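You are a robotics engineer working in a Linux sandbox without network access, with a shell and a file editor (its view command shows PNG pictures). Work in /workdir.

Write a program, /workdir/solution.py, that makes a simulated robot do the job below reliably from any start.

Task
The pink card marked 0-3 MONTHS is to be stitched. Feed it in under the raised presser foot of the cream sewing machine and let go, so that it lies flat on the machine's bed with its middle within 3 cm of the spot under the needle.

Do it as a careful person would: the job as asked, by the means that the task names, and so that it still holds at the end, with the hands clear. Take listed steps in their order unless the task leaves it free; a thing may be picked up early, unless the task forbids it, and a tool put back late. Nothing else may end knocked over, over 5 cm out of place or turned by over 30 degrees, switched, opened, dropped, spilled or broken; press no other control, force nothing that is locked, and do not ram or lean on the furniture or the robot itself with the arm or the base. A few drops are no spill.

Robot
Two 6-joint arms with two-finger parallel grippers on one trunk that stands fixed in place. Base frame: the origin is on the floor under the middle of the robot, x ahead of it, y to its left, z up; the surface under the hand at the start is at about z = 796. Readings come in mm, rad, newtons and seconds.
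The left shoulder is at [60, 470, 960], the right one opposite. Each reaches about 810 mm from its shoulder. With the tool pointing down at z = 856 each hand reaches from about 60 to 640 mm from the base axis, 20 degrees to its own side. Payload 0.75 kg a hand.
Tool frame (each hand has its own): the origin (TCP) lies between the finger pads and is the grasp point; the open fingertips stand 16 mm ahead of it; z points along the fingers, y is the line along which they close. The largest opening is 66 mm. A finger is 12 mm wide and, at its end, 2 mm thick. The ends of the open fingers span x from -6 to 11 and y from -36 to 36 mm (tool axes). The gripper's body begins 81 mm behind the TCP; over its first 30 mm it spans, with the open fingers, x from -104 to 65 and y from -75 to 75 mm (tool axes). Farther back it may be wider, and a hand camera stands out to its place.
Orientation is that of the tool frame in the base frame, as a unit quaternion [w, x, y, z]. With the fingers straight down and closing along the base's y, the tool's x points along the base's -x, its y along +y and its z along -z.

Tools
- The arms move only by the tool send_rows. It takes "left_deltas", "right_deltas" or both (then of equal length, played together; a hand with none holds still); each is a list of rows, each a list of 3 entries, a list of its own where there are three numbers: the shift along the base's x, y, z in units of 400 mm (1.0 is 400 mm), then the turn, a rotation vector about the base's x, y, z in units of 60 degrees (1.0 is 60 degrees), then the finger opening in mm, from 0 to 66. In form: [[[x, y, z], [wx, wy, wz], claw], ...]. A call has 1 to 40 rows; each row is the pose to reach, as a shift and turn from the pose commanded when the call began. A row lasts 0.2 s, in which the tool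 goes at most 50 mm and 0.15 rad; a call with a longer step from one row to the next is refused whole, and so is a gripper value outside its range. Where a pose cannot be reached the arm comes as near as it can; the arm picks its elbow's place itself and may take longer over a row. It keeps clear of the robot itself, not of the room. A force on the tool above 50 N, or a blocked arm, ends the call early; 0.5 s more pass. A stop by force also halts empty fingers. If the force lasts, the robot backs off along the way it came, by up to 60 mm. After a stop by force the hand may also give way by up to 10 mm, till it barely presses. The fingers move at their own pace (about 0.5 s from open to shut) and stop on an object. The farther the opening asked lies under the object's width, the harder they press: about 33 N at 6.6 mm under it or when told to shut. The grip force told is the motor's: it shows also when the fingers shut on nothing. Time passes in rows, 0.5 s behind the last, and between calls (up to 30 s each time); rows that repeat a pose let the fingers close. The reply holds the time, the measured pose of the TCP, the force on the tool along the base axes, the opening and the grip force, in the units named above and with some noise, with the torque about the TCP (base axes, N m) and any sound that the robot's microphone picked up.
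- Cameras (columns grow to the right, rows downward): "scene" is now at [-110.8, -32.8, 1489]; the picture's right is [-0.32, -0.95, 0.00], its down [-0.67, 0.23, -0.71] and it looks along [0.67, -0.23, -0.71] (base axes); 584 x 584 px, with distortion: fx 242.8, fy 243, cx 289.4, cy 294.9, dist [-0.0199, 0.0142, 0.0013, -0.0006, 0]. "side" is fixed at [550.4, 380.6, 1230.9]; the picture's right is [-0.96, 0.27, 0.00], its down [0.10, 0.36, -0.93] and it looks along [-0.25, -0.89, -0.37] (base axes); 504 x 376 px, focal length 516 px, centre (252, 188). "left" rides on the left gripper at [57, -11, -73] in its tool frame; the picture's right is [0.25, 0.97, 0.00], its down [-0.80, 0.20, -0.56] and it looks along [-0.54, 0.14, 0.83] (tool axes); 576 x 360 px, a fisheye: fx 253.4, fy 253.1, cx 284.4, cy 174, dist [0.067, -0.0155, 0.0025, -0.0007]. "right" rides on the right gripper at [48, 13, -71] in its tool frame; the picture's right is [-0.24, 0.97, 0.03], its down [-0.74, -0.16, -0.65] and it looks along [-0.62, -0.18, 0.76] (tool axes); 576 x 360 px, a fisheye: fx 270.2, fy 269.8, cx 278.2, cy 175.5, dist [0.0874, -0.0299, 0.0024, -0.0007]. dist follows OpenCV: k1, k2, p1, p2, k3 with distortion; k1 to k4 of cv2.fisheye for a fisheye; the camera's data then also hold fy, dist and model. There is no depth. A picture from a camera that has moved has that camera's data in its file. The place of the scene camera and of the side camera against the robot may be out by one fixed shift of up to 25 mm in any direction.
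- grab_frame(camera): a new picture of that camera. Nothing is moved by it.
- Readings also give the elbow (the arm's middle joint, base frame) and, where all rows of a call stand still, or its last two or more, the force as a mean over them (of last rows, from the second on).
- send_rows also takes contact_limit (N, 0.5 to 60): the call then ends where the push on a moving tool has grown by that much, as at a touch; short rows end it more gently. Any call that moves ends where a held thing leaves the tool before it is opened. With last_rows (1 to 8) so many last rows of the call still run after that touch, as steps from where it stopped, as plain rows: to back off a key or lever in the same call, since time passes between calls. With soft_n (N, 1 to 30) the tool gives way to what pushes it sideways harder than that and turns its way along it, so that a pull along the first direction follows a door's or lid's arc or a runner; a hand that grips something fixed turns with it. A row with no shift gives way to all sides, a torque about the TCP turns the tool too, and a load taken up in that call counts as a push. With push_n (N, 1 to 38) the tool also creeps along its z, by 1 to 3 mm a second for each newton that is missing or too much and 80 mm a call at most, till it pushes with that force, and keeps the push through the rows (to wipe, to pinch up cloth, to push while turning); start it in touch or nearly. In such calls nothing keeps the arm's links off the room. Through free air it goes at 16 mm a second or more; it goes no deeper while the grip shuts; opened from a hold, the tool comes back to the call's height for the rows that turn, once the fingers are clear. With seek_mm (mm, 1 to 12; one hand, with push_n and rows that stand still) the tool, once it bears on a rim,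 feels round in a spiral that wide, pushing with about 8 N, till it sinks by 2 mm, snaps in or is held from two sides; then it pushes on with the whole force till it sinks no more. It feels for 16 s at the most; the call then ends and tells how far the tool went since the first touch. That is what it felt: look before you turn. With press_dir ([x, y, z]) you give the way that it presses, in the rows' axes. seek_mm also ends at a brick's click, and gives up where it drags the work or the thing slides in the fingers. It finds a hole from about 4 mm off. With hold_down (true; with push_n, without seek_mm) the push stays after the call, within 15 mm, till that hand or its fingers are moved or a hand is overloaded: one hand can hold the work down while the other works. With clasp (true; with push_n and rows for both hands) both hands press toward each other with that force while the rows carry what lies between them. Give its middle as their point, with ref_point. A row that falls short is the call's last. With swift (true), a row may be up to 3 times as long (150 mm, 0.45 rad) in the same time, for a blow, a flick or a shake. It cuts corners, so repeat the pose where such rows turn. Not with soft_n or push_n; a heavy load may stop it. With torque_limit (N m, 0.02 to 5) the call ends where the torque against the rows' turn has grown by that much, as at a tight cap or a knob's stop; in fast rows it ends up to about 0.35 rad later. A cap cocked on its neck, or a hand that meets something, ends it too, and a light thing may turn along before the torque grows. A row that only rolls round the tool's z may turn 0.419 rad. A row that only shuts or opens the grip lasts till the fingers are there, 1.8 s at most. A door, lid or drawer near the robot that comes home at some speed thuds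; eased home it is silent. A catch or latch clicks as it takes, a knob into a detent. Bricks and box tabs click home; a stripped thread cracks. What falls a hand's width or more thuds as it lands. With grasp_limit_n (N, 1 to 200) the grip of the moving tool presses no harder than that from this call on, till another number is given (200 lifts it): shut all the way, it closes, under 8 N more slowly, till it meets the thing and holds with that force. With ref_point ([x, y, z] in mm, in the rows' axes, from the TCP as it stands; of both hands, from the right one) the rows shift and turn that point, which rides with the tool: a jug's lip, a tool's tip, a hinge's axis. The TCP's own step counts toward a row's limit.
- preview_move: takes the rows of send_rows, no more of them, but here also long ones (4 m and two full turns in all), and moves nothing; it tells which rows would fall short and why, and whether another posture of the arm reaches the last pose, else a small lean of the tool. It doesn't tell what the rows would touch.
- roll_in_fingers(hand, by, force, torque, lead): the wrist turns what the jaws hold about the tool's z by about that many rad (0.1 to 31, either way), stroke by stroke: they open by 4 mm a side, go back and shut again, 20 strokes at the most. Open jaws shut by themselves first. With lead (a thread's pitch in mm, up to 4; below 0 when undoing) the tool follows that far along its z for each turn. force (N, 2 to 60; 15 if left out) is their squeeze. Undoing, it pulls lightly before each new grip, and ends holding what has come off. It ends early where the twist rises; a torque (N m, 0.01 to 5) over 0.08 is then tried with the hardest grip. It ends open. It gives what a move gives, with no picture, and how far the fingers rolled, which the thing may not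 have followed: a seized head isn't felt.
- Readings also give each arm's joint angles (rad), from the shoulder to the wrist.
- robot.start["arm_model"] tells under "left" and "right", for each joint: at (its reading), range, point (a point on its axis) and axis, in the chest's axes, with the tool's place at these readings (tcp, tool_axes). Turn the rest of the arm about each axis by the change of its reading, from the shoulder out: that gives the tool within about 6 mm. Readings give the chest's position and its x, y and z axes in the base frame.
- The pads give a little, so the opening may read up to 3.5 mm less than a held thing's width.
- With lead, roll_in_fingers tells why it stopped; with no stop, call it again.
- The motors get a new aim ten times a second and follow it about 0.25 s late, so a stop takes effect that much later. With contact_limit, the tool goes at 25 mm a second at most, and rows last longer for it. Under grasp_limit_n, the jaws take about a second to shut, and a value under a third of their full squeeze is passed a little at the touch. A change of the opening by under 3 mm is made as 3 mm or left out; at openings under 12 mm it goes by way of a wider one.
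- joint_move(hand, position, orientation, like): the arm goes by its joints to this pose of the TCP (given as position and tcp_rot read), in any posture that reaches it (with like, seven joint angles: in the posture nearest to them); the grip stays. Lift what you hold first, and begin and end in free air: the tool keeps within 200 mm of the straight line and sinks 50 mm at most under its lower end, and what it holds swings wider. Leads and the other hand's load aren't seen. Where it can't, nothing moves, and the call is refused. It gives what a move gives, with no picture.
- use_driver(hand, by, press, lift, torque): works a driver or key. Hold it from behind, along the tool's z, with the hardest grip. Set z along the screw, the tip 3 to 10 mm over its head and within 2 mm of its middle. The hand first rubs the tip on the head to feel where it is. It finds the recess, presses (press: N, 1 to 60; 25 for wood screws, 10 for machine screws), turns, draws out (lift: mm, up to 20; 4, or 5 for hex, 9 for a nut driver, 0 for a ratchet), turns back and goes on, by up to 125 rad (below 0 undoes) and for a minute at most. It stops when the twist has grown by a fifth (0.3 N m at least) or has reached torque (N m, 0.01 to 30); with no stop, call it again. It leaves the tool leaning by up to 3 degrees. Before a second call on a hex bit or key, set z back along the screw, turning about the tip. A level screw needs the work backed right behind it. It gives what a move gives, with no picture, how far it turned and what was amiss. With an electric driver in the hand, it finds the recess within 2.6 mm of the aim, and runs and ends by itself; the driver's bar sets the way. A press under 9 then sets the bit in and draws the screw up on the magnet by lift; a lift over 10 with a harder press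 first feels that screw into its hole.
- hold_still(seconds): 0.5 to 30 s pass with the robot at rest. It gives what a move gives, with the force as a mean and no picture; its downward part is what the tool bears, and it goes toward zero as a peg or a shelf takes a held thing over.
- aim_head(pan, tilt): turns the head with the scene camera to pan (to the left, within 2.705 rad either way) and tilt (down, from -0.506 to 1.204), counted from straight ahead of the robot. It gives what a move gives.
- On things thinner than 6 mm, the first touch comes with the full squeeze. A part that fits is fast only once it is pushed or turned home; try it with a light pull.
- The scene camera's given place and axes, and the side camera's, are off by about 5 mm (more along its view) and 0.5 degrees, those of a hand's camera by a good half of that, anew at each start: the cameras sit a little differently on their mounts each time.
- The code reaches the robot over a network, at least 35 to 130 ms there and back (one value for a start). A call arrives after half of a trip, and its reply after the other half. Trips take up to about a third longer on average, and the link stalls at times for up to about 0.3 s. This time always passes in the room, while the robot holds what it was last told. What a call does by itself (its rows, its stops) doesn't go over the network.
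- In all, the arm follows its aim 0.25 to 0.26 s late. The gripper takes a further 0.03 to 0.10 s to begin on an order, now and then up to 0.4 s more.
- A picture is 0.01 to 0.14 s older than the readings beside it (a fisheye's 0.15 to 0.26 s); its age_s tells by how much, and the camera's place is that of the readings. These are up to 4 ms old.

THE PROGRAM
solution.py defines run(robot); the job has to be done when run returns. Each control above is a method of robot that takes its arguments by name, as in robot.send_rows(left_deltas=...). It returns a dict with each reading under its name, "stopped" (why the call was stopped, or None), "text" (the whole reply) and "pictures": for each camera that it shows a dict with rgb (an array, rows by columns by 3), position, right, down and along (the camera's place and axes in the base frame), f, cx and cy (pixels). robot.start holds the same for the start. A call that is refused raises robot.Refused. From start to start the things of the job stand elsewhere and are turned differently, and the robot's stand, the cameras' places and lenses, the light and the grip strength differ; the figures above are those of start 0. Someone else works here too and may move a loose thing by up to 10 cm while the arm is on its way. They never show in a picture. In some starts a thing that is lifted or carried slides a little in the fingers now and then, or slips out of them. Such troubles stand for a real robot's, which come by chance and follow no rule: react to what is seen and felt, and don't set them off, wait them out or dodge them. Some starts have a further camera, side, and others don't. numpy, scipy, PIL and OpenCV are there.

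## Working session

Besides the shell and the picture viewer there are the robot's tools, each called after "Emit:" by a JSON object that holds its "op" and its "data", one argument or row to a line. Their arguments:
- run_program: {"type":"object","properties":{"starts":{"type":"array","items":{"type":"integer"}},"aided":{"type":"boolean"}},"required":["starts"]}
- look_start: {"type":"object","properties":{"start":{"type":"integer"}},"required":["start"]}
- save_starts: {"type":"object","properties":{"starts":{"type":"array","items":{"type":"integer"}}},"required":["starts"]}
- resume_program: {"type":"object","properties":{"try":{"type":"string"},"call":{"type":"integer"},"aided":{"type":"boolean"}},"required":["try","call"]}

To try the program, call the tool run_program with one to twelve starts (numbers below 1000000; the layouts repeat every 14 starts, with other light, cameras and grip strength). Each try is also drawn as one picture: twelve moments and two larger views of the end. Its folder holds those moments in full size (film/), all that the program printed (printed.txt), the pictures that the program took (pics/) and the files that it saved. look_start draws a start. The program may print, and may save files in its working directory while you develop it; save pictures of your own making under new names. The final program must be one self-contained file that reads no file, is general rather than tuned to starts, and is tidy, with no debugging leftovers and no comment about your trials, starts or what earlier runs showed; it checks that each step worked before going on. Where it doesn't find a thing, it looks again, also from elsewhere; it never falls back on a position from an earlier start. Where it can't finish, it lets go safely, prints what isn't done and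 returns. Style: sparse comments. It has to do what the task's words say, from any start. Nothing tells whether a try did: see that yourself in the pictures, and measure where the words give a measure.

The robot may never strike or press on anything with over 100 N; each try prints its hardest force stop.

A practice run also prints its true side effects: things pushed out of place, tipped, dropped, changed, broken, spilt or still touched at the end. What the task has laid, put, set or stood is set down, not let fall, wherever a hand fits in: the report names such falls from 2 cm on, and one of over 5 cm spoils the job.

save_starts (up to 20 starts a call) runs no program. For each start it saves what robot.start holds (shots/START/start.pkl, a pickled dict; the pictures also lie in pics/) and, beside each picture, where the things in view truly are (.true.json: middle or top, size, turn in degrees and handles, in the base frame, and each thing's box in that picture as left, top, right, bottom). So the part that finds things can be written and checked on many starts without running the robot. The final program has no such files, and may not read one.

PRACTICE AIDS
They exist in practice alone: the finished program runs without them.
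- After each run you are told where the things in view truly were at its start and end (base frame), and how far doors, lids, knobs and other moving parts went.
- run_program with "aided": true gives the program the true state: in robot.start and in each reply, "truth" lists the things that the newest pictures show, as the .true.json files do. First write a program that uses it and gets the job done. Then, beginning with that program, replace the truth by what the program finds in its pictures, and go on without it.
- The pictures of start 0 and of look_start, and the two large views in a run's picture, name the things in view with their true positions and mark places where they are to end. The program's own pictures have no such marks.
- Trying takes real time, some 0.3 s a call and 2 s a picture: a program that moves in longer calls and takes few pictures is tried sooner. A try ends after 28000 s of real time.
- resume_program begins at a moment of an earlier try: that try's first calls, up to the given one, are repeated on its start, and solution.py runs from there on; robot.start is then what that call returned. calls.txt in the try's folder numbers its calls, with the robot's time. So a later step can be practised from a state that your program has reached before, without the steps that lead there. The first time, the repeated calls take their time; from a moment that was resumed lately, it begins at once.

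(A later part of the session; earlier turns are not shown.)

```bash
cd /workdir/dev; ls; cat mk.sh; wc -l p*.py tail.py; cat p5_job.py
```

```text
b1.py
bak1
bak2
bak3
base.py
calib.pkl
calib.py
calib2.py
calib3.py
cam.py
col.py
core.py
e1.py
e2.py
e3.py
e4.py
ed.py
feeds.py
mk.sh
mont.py
ov.py
ov2.py
p1_view.py
p2_find.py
p3_arm.py
p4_plan.py
p5_job.py
pnp.py
replay.py
res.py
slides.py
t_fp.py
t_held.py
t_lag.py
t_mach.py
t_plan.py
t_plate.py
t_plate2.py
t_scene.py
t_things.py
tail.py
#!/bin/sh
cd /workdir/dev
cat p1_view.py p2_find.py p3_arm.py p4_plan.py p5_job.py > core.py
if [ "$1" = final ]; then cp core.py ../solution.py; else cat core.py tail.py | sed "s/FILM_CAMS/\"$1\".split()/" > ../solution.py; fi
python -c "import sys; sys.path.insert(0,'/workdir'); import solution" && wc -l ../solution.py
  143 p1_view.py
  269 p2_find.py
  294 p3_arm.py
  322 p4_plan.py
  301 p5_job.py
   27 pnp.py
  114 tail.py
 1470 total


# ---------------------------------------------------------------- the job

HEAD_AIMS = [(-0.3, 0.75), (-0.55, 0.7), (0.1, 0.7), (-0.3, 0.95), (-0.9, 0.75), (0.6, 0.75)]


class Job:
    def __init__(self, robot):
        self.robot, self.readings = robot, dict(robot.start)
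        self.arms = [Arm(robot, side, self.readings) for side in ("right", "left")]
        self.room = Room(np.array(robot.start["pictures"]["scene"]["position"], float), 1.0)
        self.eye_shift, self.surveyed, self.card = np.zeros(3), False, None
        self.setbacks = self.strokes = 0
        self.follows = {False: 1.0, True: 1.0}      # how well the card goes with a finger on its face, off and on the bed

    def planner(self):
        return Planner(self.arms, self.room, self.setbacks)

    def view(self, camera="scene"):
        view = View(self.robot.grab_frame(camera=camera)["pictures"][camera])
        return view.moved(self.eye_shift) if camera == "scene" else view

    def park(self, arm):
        arm.back_out()
        rest = arm.rest_joints()
        if self.room.machine is None:
            arm.travel(np.r_[arm.joints()[0], rest[1:]], self.room)
        arm.travel(rest, self.room.with_card(self.card))

    def clear_hands(self):
        for arm in self.arms:
            self.park(arm)

    def bring(self, arm, joints):
        self.park(self.arms[arm is self.arms[0]])
        arm.back_out()
        arm.travel(joints, self.room.with_card(self.card))

    def map_room(self, view, z, scale, near):
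        """Find the card near this place at height z, the bench's edge and the machine; True if all are there."""
        cards = [card for fit, card, _ in find_cards(view, z, scale)
                 if fit.score > 0.75 and np.linalg.norm(card.origin - near) < 150 and has_print(view, card, scale)]
        bench = cards and find_bench(view, cards[0])
        machine = bench and find_machine(view, bench, scale)
        if not machine or machine.local(cards[0].origin)[0] > 200:
            return False
        self.room = Room(view.origin, scale, bench, machine, find_posts(view, bench, machine, scale))
        self.card = cards[0]
        return True

    def first_map(self):
        """Look round till card, bench and machine are in one picture, which is returned."""
        for pan, tilt in HEAD_AIMS[self.setbacks % 2:]:
            self.robot.aim_head(pan=pan, tilt=tilt)
            view, tried = self.view(), []
            for _, card, size in find_cards(view, 860, 1.06, free_size=True):
                if sum(np.linalg.norm(card.origin - place) < 50 for place in tried) < 2:
                    tried.append(card.origin)
                    ratio = size / (view.origin[2] - 860)
                    scale = ratio * view.origin[2] / (1 + BENCH_HEIGHT * ratio)
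                    if self.map_room(view, BENCH_HEIGHT * scale, scale, card.origin):
                        return view
        raise Setback("the card, the bench's edge and the sewing machine were not all found")

    def survey(self):
        """Map the room with the head, then tie that map to the arms by a hand's look at the card."""
        view = self.first_map()
        plan = self.planner().look(self.card)
        if plan is None:
            raise Setback("the card is out of reach")
        arm, card = plan[0], self.card.origin
        self.look_at_card(*plan)
        shift, z, scale = reconcile(view.origin, card, self.room.scale, -arm.shift, card - arm.camera())
        if not self.map_room(view.moved(shift), z, scale, card):
            raise Setback("the head's and the hand's pictures do not agree")
        self.eye_shift, self.surveyed = self.eye_shift + shift, True

    def see_card(self, view):
        """The outline and place of the card as the head sees it lie on the bench or the bed, or None."""
        room, found = self.room, []
        for frame in (room.bench, room.machine):
            for fit, card, _ in find_cards(view, frame.origin[2] + CARD_THICK / 2, room.scale, guess=self.card):
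                if (room.inside_bed(card.origin) > -8) != (frame is room.machine):
                    continue
                if frame is room.machine or np.linalg.norm(card.origin - self.card.origin) < 130:
                    least = 0.4
                else:
                    least = 0.75 if -20 < room.inside_bench(card.origin) < 400 * room.scale else np.inf
                if fit.score > least:
                    found.append((fit, card))
        return max(found, key=lambda f: f[0].score, default=None)

    def locate_card(self):
        room = self.room
        for aim in [None] + HEAD_AIMS[1:] + HEAD_AIMS[:1]:
            if aim:
                self.robot.aim_head(pan=aim[0], tilt=aim[1])
            view = self.view()
            seen = self.see_card(view)
            if seen:
                self.card, posts = seen[1], find_posts(view, room.bench, room.machine, room.scale)
                self.room = Room(room.eye, room.scale, room.bench, room.machine, posts or room.posts)
                return
        raise Setback("the card is not seen lying flat on the bench or the bed")

    def check_card(self):
        """Make sure that what the head sees of the card is still within its outline."""
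        view = self.view()
        seen = self.see_card(view)
        if seen:
            rim = view.on_level(seen[0].rim, self.card.origin[2])
            if np.mean(self.room.inside_card(self.card, rim) < -8) > 0.12:
                self.card = seen[1]
                raise Setback("the card has been moved")

    def look_at_card(self, arm, joints):
        self.bring(arm, joints)
        self.gauge_on_card(arm)
        self.check_card()

    def gauge_on_card(self, arm):
        """Learn from the hand's camera how the hand stands to the card."""
        view, card, scale = self.view(arm.side), self.card, self.room.scale
        spread = 10 if self.surveyed else 20

        def fits(contour):
            box, length, _ = flat_box(view, contour, card.origin[2])
            return np.linalg.norm(box.origin - card.origin) < 200 and 50 < length < 300

        fits = [arm.fit_error(view, *rim, card.world(rectangle(CARD * scale)), spread, CARD_THICK)
                for rim in pink_rims(view, fits)]
        fit = max(fits, key=lambda f: f.score, default=None)
        if fit is None or fit.score < 0.55:
            raise Setback("the hand's camera does not show the card")
        if np.linalg.norm(fit.x[:3]) > 3.5 * spread or np.linalg.norm(fit.x[3:]) > 12:
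            raise Setback("the card is no longer where it was seen")
        arm.shift, arm.twist = fit.x[:3], turn_by(fit.x[3:])

    def gauge_on_plate(self, arm):
        """Learn from the hand's camera how the hand stands to the needle plate."""
        view, machine, scale = self.view(arm.side), self.room.machine, self.room.scale
        view.rgb = cv2.morphologyEx(view.rgb, cv2.MORPH_CLOSE, cv2.getStructuringElement(cv2.MORPH_ELLIPSE, (9, 9)))
        levels = [Place(machine.origin + rise * UP, machine.yaw) for rise in range(-35, 36, 7)]
        contrast, seen = max((find_plate(view, level, scale, 45, range(-9, 10, 3)) for level in levels),
                             key=lambda found: found[0])
        rim = plate_rim(view, seen, scale, 6.0)
        for _ in range(2):
            if contrast < 0.5 or len(rim) < 30:
                raise Setback("the hand's camera does not show the needle plate")
            fit = arm.fit_error(view, rim, 1.0, plate_corners(machine, scale), 10)
            rim = plate_rim(view.moved(fit.x[:3], fit.x[3:], arm.read_pose()[0]), machine, scale, 3.0)
        if fit.score < 0.35 or np.linalg.norm(fit.x[:3]) > 45 or np.linalg.norm(fit.x[3:]) > 12:
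            raise Setback("the needle plate is not where it was seen")
        arm.shift, arm.twist = fit.x[:3], turn_by(fit.x[3:])

    def gauge_at_machine(self, arm, feed):
        """The hand's shift and twist at the machine, from a look at the plate and a touch on the bed."""
        self.bring(arm, feed["joints"])
        self.gauge_on_plate(arm)
        arm.set_fingers([0])
        arm.press_down(feed["touch"], 0, lag=5)
        (point, axes), expected = arm.pose(), feed["touch"]
        arm.shift = arm.shift + UP * (expected[0] - point + TIP * (expected[1] - axes)[:, 2])
        arm.back_out()
        return arm.shift, arm.twist

    def slide(self, goal):
        """Move the card toward the goal with one stroke of a fingertip, and see how far it went."""
        room, before, on_bed = self.room, self.card, self.room.on_bed(self.card)
        plan = self.planner().slide(before, goal, self.follows[on_bed])
        if plan is None:
            raise Setback("no hand can slide the card from where it lies")
        arm, width, stroke = plan["arm"], plan["width"], plan["stroke"]
        self.look_at_card(arm, plan["joints"])
        arm.set_fingers([width])
        arm.press_down(plan["press"], width, lag=3.3 if on_bed else 6)
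        self.check_card()
        point, axes = arm.pose()
        self.strokes += 1
        # A single pad draws the card only as long as it rests on it lightly.
        manner = dict(step=4) if on_bed else dict(step=10, push_n=3, press_dir=[0, 0, -1])
        arm.follow([(point + stroke, axes)], width, **manner)
        self.card = plan["end"]
        self.clear_hands()
        self.locate_card()
        if plan["on_face"]:
            self.follows[on_bed] = np.clip((self.card.origin - before.origin) @ stroke / (stroke @ stroke), 0.2, 1)
        if room.apart(self.card, plan["end"]) > 0.7 * room.apart(before, plan["end"]):
            raise Setback("the card did not follow the finger")

    def scoop(self, arm, grasp):
        """Take the overhanging end of the card by its faces."""
        high, low, poses = grasp["high"], grasp["low"], grasp["scoop"]
        arm.follow([high], 66)
        arm.way_out = [high[0] - poses[0][0]]
        arm.reach(low, 66, step=12)
        self.check_card()
        arm.way_out = [low[0] - poses[0][0], high[0] - low[0]]
        arm.reach(poses[0], 66, step=10)
        self.check_card()
        arm.trace(poses[1:] + poses[-1:] * 2, grasp["widths"][1:] + [0, 0])

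    def put_back(self, arm, grasp, way):
        """Retrace the way and lay the card down where it was taken."""
        poses = grasp["scoop"]
        arm.follow(way[::-1], 0, step=15)
        arm.reach(poses[-1], 0, step=8)
        arm.trace(poses[::-1], grasp["widths"][::-1])
        arm.way_out = [grasp["low"][0] - poses[0][0], grasp["high"][0] - grasp["low"][0]]

    def holds_card(self, arm):
        return 0.6 < arm.width() < 8 or pink_at_fingers(self.view(arm.side), arm.read_pose())

    def see_held(self, arm, held):
        """The card's place in the fingers, as far as the head can see it."""
        if not self.holds_card(arm):
            raise Setback("the card is not in the fingers")
        return find_held(self.view(), arm, held, self.room.scale) or held

    def take_and_feed(self, grasp):
        arm, feed, held = self.arms[0], grasp["feed"], grasp["held"]
        at_machine = self.gauge_at_machine(arm, feed)
        self.look_at_card(arm, grasp["joints"])
        at_bench = arm.shift, arm.twist
        self.scoop(arm, grasp)
        self.strokes, arm.way_out = 0, []
        *way, over = carry_poses(self.room, grasp, feed)
        try:
            arm.follow(way, 0, step=15)
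            held = self.see_held(arm, held)
            arm.shift, arm.twist = at_machine
            arm.reach(over, 0, step=20, within=5)
            way.append(over)
            held = self.see_held(arm, held)
            feed = self.planner().feed(held, feed["yaw"], arm.joints())[1] or feed
            arm.reach(feed["before"], 0, step=12)
            arm.way_out = [feed["before"][0] - feed["fed"][0]]
            arm.reach(feed["fed"], 0, step=10, within=4)
        except Setback:
            if self.holds_card(arm):
                arm.shift, arm.twist = at_bench
                self.put_back(arm, grasp, way)
            raise
        self.let_go(arm, feed)

    def let_go(self, arm, feed):
        """Open, tilt the lower finger into a ramp and draw it out from under the card."""
        poses = between(arm.pose(), feed["opened"], 3)
        arm.trace(poses + poses[-1:], [9, 16, SHED_WIDTH, SHED_WIDTH])
        self.card = feed["card"]
        arm.trace(between(arm.pose(), feed["shed"][0], 8), SHED_WIDTH)
        arm.trace(feed["shed"], feed["widths"])
        arm.way_out = [40 * UP]
        arm.back_out()

    def off_needle(self):
        return np.linalg.norm(self.room.machine.local(self.card.origin)[:2])

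    def step(self):
        """Do whatever the card's place calls for next; True when the job is done."""
        self.clear_hands()
        if self.surveyed:
            self.locate_card()
        else:
            self.survey()
        card, planner = self.card, self.planner()
        if self.room.on_bed(card):
            goal = Place(self.room.machine.world(AIM), card.yaw)
            if self.room.apart(card, goal) <= min(14 + 2 * (self.strokes + self.setbacks), 18):
                return True
            self.slide(goal)
            return False
        grasp = planner.take([(0, card)] + [(1.5 + 0.3 * self.strokes + c, place) for c, place in planner.edge_places(card)])
        if grasp is None:
            raise Setback("there is no place at the bench's edge from which the card can be fed")
        if grasp["card"] is card:
            self.take_and_feed(grasp)
        else:
            self.slide(planner.way_to_edge(card, grasp["card"], self.follows[False]))
        return False


def run(robot):
    job = Job(robot)
    for _ in range(20):
        try:
            if job.step():
                print(f"Done: the card lies on the bed, its middle {job.off_needle():.0f} mm from the needle.")
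                return
            job.setbacks = 0
        except Setback as setback:
            print(f"Setback: {setback}.")
            job.setbacks += 1
            if job.setbacks > 6:
                break
    try:
        job.clear_hands()
    except Setback as setback:
        print(f"The hands could not be cleared: {setback}.")
    print("Not done: the card does not lie under the needle.")
```

```bash
cd /workdir/dev; cat p1_view.py p2_find.py
```

```text
"""Slide the pink card over the bench's edge, take it by its faces and feed it under the presser foot."""
import copy
import functools
import itertools

import cv2
import numpy as np
from scipy import ndimage
from scipy.optimize import least_squares
from scipy.spatial.transform import Rotation

UP = np.array([0.0, 0.0, 1.0])


class Setback(Exception):
    """A step did not work; the scene has to be looked at again."""


def unit(v):
    return v / np.maximum(np.linalg.norm(v, axis=-1, keepdims=True), 1e-9)


def turn_z(degrees):
    cos, sin = np.cos(np.radians(degrees)), np.sin(np.radians(degrees))
    return np.array([[cos, -sin, 0], [sin, cos, 0], [0, 0, 1]])


def turn_by(degrees):
    return Rotation.from_rotvec(degrees, degrees=True).as_matrix()


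def heading(v):
    return np.degrees(np.arctan2(v[1], v[0]))


def wrap(degrees, period=360):
    return (degrees + period / 2) % period - period / 2


def box_distance(local, half):
    """Signed distance of points from a box about the origin."""
    over = np.abs(local) - half
    return np.linalg.norm(np.maximum(over, 0), axis=-1) + np.minimum(over.max(-1), 0)


class Place:
    """A level frame: an origin and a heading in degrees."""

    def __init__(self, origin, yaw):
        self.origin, self.yaw, self.axes = np.array(origin, float), float(yaw), turn_z(yaw)

    def local(self, points):
        return (points - self.origin) @ self.axes

    def world(self, points):
        return self.origin + np.asarray(points, float) @ self.axes.T


# ---------------------------------------------------------------- cameras

class View:
    """A picture with its lens model and pose."""

    def __init__(self, picture):
        self.rgb = np.asarray(picture["rgb"], np.float32)
        self.origin = np.array(picture["position"], float)
        self.axes = np.array([picture["right"], picture["down"], picture["along"]], float).T
        self.focal = np.array([picture["f"], picture.get("fy", picture["f"])], float)
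        self.centre = np.array([picture["cx"], picture["cy"]], float)
        self.dist = np.array(picture.get("dist", np.zeros(5)), float)
        self.fisheye = picture.get("model") == "fisheye"

    def moved(self, shift, turn=(0, 0, 0), about=None):
        view, rot = copy.copy(self), turn_by(turn)
        about = self.origin if about is None else about
        view.origin, view.axes = about + shift + rot @ (self.origin - about), rot @ self.axes
        return view

    def _distort(self, m):
        k, r2 = self.dist, (m * m).sum(-1, keepdims=True)
        if self.fisheye:
            return m * (1 + r2 * (k[0] + r2 * (k[1] + r2 * (k[2] + r2 * k[3]))))
        tangent = k[[3, 2]]
        return m * (1 + r2 * (k[0] + r2 * (k[1] + r2 * k[4])) + 2 * (m @ tangent)[..., None]) + r2 * tangent

    def pixels(self, points):
        c = (np.asarray(points, float) - self.origin) @ self.axes
        if self.fisheye:
            m = unit(c[..., :2]) * np.minimum(np.arccos(unit(c)[..., 2:]), 1.5)
        else:
            m = c[..., :2] / np.maximum(c[..., 2:], 1.0)
        return self._distort(m) * self.focal + self.centre

    def rays(self, pixels):
        seen = (np.asarray(pixels, float) - self.centre) / self.focal
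        m = seen.copy()
        for _ in range(12):
            m += 0.85 * (seen - self._distort(m))
        r = np.linalg.norm(m, axis=-1, keepdims=True)
        parts = [unit(m) * np.sin(r), np.cos(r)] if self.fisheye else [m, np.ones_like(r)]
        return unit(np.concatenate(parts, -1)) @ self.axes.T

    def on_level(self, pixels, z):
        rays = self.rays(pixels)
        return self.origin + rays * (z - self.origin[2]) / np.minimum(rays[..., 2:], -0.02)

    def shows(self, pixels, margin=2):
        size = np.array(self.rgb.shape[1::-1])
        return ((pixels >= margin) & (pixels <= size - 1 - margin)).all(-1)

    def colours(self, pixels):
        """Colours at a grid of pixel places."""
        return cv2.remap(self.rgb, np.float32(pixels), None, cv2.INTER_LINEAR, borderMode=cv2.BORDER_REPLICATE)

    def chroma(self):
        """Log ratios of red and of blue to green."""
        log = np.log(cv2.GaussianBlur(self.rgb, (0, 0), 0.9) + 8)
        return log[..., 0] - log[..., 1], log[..., 2] - log[..., 1]


def blobs(mask, least):
    mask = cv2.morphologyEx(np.uint8(mask), cv2.MORPH_OPEN, np.ones((3, 3), np.uint8))
    found = cv2.findContours(mask, cv2.RETR_EXTERNAL, cv2.CHAIN_APPROX_NONE)[0]
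    return [np.float32(c[:, 0]) for c in found if cv2.contourArea(c) >= least]


def sharpen_outline(view, contour):
    """Sub-pixel rim of a blob, and each point's trust, which is low where something dark may hide the rest."""
    smooth = ndimage.gaussian_filter1d(contour, 1.5, axis=0, mode="wrap")
    along = unit(np.roll(smooth, -2, 0) - np.roll(smooth, 2, 0))
    out = along[:, ::-1] * [1, -1] * np.sign(cv2.contourArea(contour, True))
    keep = slice(None, None, 1 + len(contour) // 200)
    points, out = smooth[keep], out[keep]
    steps = np.arange(-2.5, 3.6, 0.5)
    strip = view.colours(points[:, None] + steps[:, None] * out[:, None])
    inner, outer = strip[:, :2].mean(1), strip[:, -2:].mean(1)
    # Brightness counts less than hue, because of print and shadows.
    axis, grey = inner - outer, unit(inner)
    axis -= 0.9 * grey * (axis * grey).sum(1, keepdims=True)
    share = np.einsum("nsc,nc->ns", strip - outer[:, None], axis) / (((inner - outer) * axis).sum(1)[:, None] + 1e-3)
    rim = points + out * (steps[0] - 0.25 + 0.5 * np.clip(share, -0.2, 1.2).sum(1))[:, None]
    hidden = (outer[:, 0] < 0.45 * np.median(inner[:, 0])) | ~view.shows(points, 3)
    return rim, np.where(hidden, 0.3, 1.0)


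# ---------------------------------------------------------------- finding things
# Proportions in mm at scale 1; the scale itself is measured in each run.

CARD = np.array([60.0, 36.0])       # half length and half width
CARD_THICK = 2.4
BENCH_HEIGHT = 810.0                # only a first guess of the scale is taken from it
BED_HEIGHT = 65.8
PLATE = np.array([37.5, 33.0])      # the needle plate, halves
PLATE_BEHIND = 11.5                 # its middle lies this far behind the needle
HEAD, HEAD_MIDDLE = np.array([49.0, 33.0, 66.0]), np.array([10.0, 3.0, 140.0])
BED_FRONT, BED_LEFT = 69.5, 66.5    # from the needle to the bed's sides
DECK_FRONT, DECK_TOP = 182.0, 833.0  # the robot's own base plate
CORNERS = np.array([[1, 1], [-1, 1], [-1, -1], [1, -1]])


def rectangle(half):
    return np.c_[CORNERS * half, np.zeros(4)]


class Outline:
    """A four-cornered shape fitted to rim points; shape(x) gives its corners, x is expected within spread of 0."""

    def __init__(self, view, rim, trust, shape, spread, thick=0.0, first=None):
        rays, spread = view.rays(rim), np.array(spread, float)

        def gaps(x):
            corners = shape(x) - view.origin
            after = np.roll(corners, -1, 0)
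            normals = unit(np.cross(corners, after))
            normals *= -np.sign(normals @ corners.mean(0))[:, None]
            rise = thick * np.abs(normals[:, 2]) / np.linalg.norm(corners + after, axis=1)
            return (rays @ normals.T - rise).max(1) * view.focal[0]

        def errors(x, width):
            gap = gaps(x)
            gap = np.sign(gap) * width * np.sqrt(np.log1p((gap / width) ** 2))
            return np.r_[gap * np.where(gap < 0, trust, 1.0), x / spread]

        x = np.zeros(len(spread)) if first is None else first
        for width in (12.0, 3.0, 0.8):
            x = least_squares(errors, x, args=(width,), x_scale=spread, max_nfev=25).x
        self.x, self.rim, gap = x, rim, gaps(x)
        near = 1.0 + len(rim) / 250
        corners = shape(x)
        share = np.linspace(0.05, 0.95, 10)[:, None]
        marks = view.pixels(corners[:, None] * (1 - share) + np.roll(corners, -1, 0)[:, None] * share)
        apart = np.linalg.norm(marks[:, :, None] - rim, axis=-1)
        self.sides = ((apart < 1.2 + near) & (np.abs(gap) < near)).any(-1).mean(-1)
        self.score = self.sides.mean() - 2 * np.mean(gap > 2 * near)
        self.pinned = min(self.sides[0::2].max(), self.sides[1::2].max()) >= 0.35


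def pink_rims(view, fits):
    """Rims of the pink blobs that pass the test fits(contour), cut out at several colour levels."""
    red, blue = view.chroma()
    bright = cv2.GaussianBlur(view.rgb[..., 0], (0, 0), 0.9)
    seen = set()
    for low_red, low_blue in itertools.product((0.17, 0.27, 0.4), (-0.17, -0.09, -0.02, 0.06)):
        mask = (red > low_red) & (red < 1.15) & (blue > low_blue) & (blue < red) & (bright > 40)
        mask &= bright > 0.45 * cv2.dilate(bright * mask, np.ones((15, 15), np.uint8))
        mask = cv2.morphologyEx(np.uint8(mask), cv2.MORPH_CLOSE, np.ones((3, 3), np.uint8))
        for contour in blobs(mask, 60):
            key = cv2.boundingRect(contour)
            if key not in seen and fits(contour):
                seen.add(key)
                yield sharpen_outline(view, contour)


def flat_box(view, pixels, z):
    """Middle and heading, length and width of what the pixels cover on a level."""
    middle, (a, b), angle = cv2.minAreaRect(np.float32(view.on_level(pixels, z)[:, :2]))
    return Place([*middle, z], wrap(angle + 90 * (b > a), 180)), max(a, b), min(a, b)


def has_print(view, card, scale):
    grid = np.stack(np.meshgrid(np.linspace(-45, 45, 24), np.linspace(-27, 27, 19), [0.0], indexing="ij"), -1)
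    bands = view.colours(view.pixels(card.world(grid[:, :, 0] * scale)))[..., 0].mean(0)
    return bands.min() < 0.93 * np.median(bands)


def find_cards(view, z, scale, free_size=False, guess=None):
    """What might be the card lying flat at height z, the best first: (fit, place, scale)."""
    slack, found = 1.6 if free_size else 1.25, []

    def fits(contour):
        box, length, width = flat_box(view, contour, z)
        return (150 < box.origin[0] < 1200 and abs(box.origin[1]) < 1000
                and 50 < length / scale < 125 * slack and 25 < width / scale < 75 * slack)

    for rim, trust in pink_rims(view, fits):
        box, length, _ = flat_box(view, rim, z)
        size = length / (2 * CARD[0]) if free_size else scale
        near = guess is not None and np.linalg.norm(guess.origin - box.origin) < 60
        for first in [box, Place([*guess.origin[:2], z], guess.yaw)] if near else [box]:
            def place(x):
                return Place(first.origin + [x[0], x[1], 0], first.yaw + x[2])

            fit = Outline(view, rim, trust, lambda x: place(x).world(rectangle(CARD * (size + x[3]))),
                          [30, 30, 30, 0.2 if free_size else 0.006], CARD_THICK)
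            if fit.pinned and (not free_size or has_print(view, place(fit.x), size + fit.x[3])):
                found.append((fit, place(fit.x), size + fit.x[3]))
    return sorted(found, key=lambda f: -f[0].score)


def in_fingers(pose, points):
    """Points given ahead of the shut fingertips, to their left and above them, in the base frame."""
    return pose[0] + (np.asarray(points)[:, [1, 2, 0]] + [0, 0, TIP]) @ pose[1].T


def find_held(view, arm, held, scale):
    """The card's place in the plane of the shut fingers, counted from their tips, or None."""
    pose = arm.pose()

    def place(x):
        return Place(held.origin + [x[0], x[1], 0], held.yaw + x[2])

    def shape(x):
        return in_fingers(pose, place(x).world(rectangle(CARD * scale)))

    expected = view.pixels(shape(np.zeros(3)))

    def fits(contour):
        return np.linalg.norm(contour.mean(0) - expected.mean(0)) < 0.7 * np.ptp(expected, axis=0).max()

    found = [Outline(view, rim, trust * ~arm.hides(view, rim), shape, [8, 8, 8], CARD_THICK)
             for rim, trust in pink_rims(view, fits)]
    fit = max(found, key=lambda f: f.score, default=None)
    if fit is None or fit.score < 0.3 or box_distance(place(fit.x).local(np.zeros(3))[:2], CARD * scale) > 8:
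        return None
    return place(fit.x)


def pink_at_fingers(view, pose):
    """Whether a hand's camera shows something pink reaching out from between the shut fingertips."""
    red, blue = view.chroma()
    pink = np.float32((red > 0.25) & (red < 1.15) & (blue > -0.12) & (blue < red) & (view.rgb[..., 0] > 50))
    columns = [view.pixels(in_fingers(pose, [(ahead, 0, up) for up in range(-9, 10)])) for ahead in (4, 7, 10, 13, 16)]
    return np.sum(cv2.remap(pink, np.float32(columns), None, cv2.INTER_LINEAR).max(1) > 0.5) >= 3


def find_bench(view, card):
    """The bench's front edge near the card, as a frame whose x points in over the top."""
    depth, width = np.meshgrid(np.arange(90.0, -420, -1), np.linspace(-380, 380, 77), indexing="ij")

    def steps(yaw):
        frame = Place(card.origin - UP * CARD_THICK / 2, yaw)
        pixels = view.pixels(frame.world(np.dstack([depth, width, 0 * depth])))
        log = np.log(view.colours(pixels) + 10)
        usable = view.shows(pixels) & (view.on_level(pixels, DECK_TOP)[..., 0] > DECK_FRONT + 20)
        step = np.median((log[:-4] - log[4:]) * usable[4:, :, None], axis=1)
        return np.linalg.norm(step, axis=1), step.sum(1), frame

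    yaw = max(np.arange(-20, 20.1, 1.0), key=lambda a: steps(a)[0].max())
    yaw = max(yaw + np.arange(-1, 1.1, 0.2), key=lambda a: (steps(a)[0] ** 2).sum())
    size, darker, frame = steps(yaw)
    strongest = int(size.argmax())
    if size[strongest] < 0.2:
        return None
    # The strongest step is mostly the lower edge of the front face; the top's edge is the first step before it.
    peaks = (size == ndimage.maximum_filter1d(size, 13)) & (size > 0.1) & (darker > 0)
    top = next((i for i in range(max(strongest - 65, 0), strongest) if peaks[i]), strongest)
    return Place(frame.world([depth[top + 2, 0], 0, 0]), yaw)


def find_plate(view, machine, scale, reach, turns):
    """Search round the expected place for the dark needle plate on the light bed: (contrast, machine)."""
    step, found = 1.5, []
    span = np.arange(-reach - 50, reach + 50.1, step)
    grid = np.dstack([*np.meshgrid(span, span, indexing="ij"), np.zeros((len(span),) * 2)])
    for turn in turns:
        frame = Place(machine.world([PLATE_BEHIND * scale, 0, 0]), machine.yaw + turn)
        log = np.log(view.colours(view.pixels(frame.world(grid * scale))).min(-1) + 10)
        contrasts = []
        for axis, sign in itertools.product((0, 1), (1, -1)):
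            strips = ndimage.uniform_filter(log, np.roll([3, int(1.7 * PLATE[1 - axis] / step)], axis))
            outer, inner = (np.roll(strips, -sign * round((PLATE[axis] + d) / step), axis) for d in (4, -4))
            contrasts.append(outer - inner)
        score = np.tanh(np.array(contrasts) / 0.4)
        score = 0.5 * (score.mean(0) + np.sort(score, 0)[1]) - 2 * (np.abs(grid).max(-1) > reach)
        best = np.unravel_index(score.argmax(), score.shape)
        found.append((score[best], Place(frame.world((grid[best] - [PLATE_BEHIND, 0, 0]) * scale), frame.yaw)))
    return max(found, key=lambda f: f[0])


def plate_corners(machine, scale):
    return machine.world((rectangle(PLATE) + [PLATE_BEHIND, 0, 0]) * scale)


def plate_rim(view, machine, scale, reach):
    """Points where the picture turns lighter across the plate's expected sides."""
    corners = plate_corners(machine, scale)
    share = np.linspace(0.1, 0.9, 20)[:, None]
    marks = view.pixels(corners[:, None] * (1 - share) + np.roll(corners, -1, 0)[:, None] * share)
    out = unit(np.gradient(marks, axis=1))[..., ::-1] * [1, -1]
    marks, out = marks.reshape(-1, 2), out.reshape(-1, 2)
    out *= np.sign(((marks - marks.mean(0)) * out).sum(1, keepdims=True))
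    steps = np.arange(-reach, reach + 0.1, 0.2)
    grey = view.colours(marks[:, None] + steps[:, None] * out[:, None]).mean(-1)
    rise = ndimage.gaussian_filter1d(grey, 4, axis=1, order=1, mode="nearest")
    rim = marks + steps[rise.argmax(1)][:, None] * out
    return rim[(rise.max(1) > 0.25 * np.median(rise.max(1))) & view.shows(rim)]


def teal_mask(view):
    red, blue = view.chroma()
    return (red < -0.16) & (blue > 0.7 * red) & (blue < 0.25) & (view.rgb[..., 1] > 25)


def plate_in_sight(view, machine, scale):
    """Whether a grey plate shows there, with the light bed round it."""
    ring = np.array([p for p in itertools.product((-1, -0.5, 0, 0.5), (-1, -0.5, 0, 0.5, 1)) if max(map(abs, p)) == 1])
    inner, outer = (view.colours(view.pixels(machine.world(
        np.c_[ring * (PLATE + d) + [PLATE_BEHIND, 0], np.zeros(len(ring))] * scale))[None])[0].mean(-1) for d in (-8, 9))
    ratio = inner / (outer + 1)
    return np.mean((ratio > 0.27) & (ratio < 0.92)) >= 0.8


def find_machine(view, bench, scale):
    """The spot under the needle, from the teal head and the needle plate under it."""
    z, found = bench.origin[2] + BED_HEIGHT * scale, []
    for contour in blobs(teal_mask(view), 60):
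        middle = view.on_level((contour.min(0) + contour.max(0)) / 2, z + HEAD_MIDDLE[2] * scale)
        hull = np.array(list(itertools.product((-1, 1), repeat=3))) * HEAD * scale @ bench.axes.T
        expected = cv2.contourArea(cv2.convexHull(np.float32(view.pixels(middle + hull))))
        if 50 < bench.local(middle)[0] < 550 and cv2.contourArea(contour) > 0.4 * expected:
            guess = Place(middle - bench.axes @ HEAD_MIDDLE * scale, bench.yaw)
            contrast, machine = find_plate(view, guess, scale, 36, range(-18, 19, 6))
            if contrast > 0.3 and plate_in_sight(view, machine, scale):
                found.append((contrast, machine))
    if not found:
        return None
    machine = max(found, key=lambda f: f[0])[1]

    def place(x):
        return Place(machine.origin + [x[0], x[1], 0], bench.yaw + x[2])

    rim = plate_rim(view, machine, scale, 2.0)
    fit = Outline(view, rim, 1.0, lambda x: plate_corners(place(x), scale), [10, 10, 3])
    return place(fit.x)


def find_posts(view, bench, machine, scale):
    """Where other teal things stand on the bench."""
    posts = []
    for contour in blobs(teal_mask(view), 60):
        cover = view.on_level(contour, bench.origin[2])
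        foot = cover[np.linalg.norm(cover - view.origin, axis=1).argmin()]
        foot = foot + 30 * scale * unit((foot - view.origin) * [1, 1, 0])
        if 40 < bench.local(foot)[0] < 600 and machine.local(foot)[1] > 0:
            if cv2.pointPolygonTest(contour, view.pixels(machine.world(HEAD_MIDDLE * scale)).tolist(), True) < -8:
                posts.append(Place(foot, bench.yaw))
    return posts


def reconcile(eye, card, scale, offset, sight):
    """Weigh the head's place of the card against a hand's, which is off by offset and was seen along sight.

    Gives the shift of the head's camera, the card's height and the scale."""
    def place(x):
        return card + x[:3] + x[3] * (card - eye)

    def errors(x):
        return np.r_[x[:3] / 13, (place(x) - card - offset - x[4] * sight) / 9, (x[4] - x[3]) / 0.025,
                     (place(x)[2] - BENCH_HEIGHT * scale * (1 + x[4])) / 9]

    x = least_squares(errors, np.zeros(5)).x
    return x[:3], place(x)[2], scale * (1 + x[4])
```

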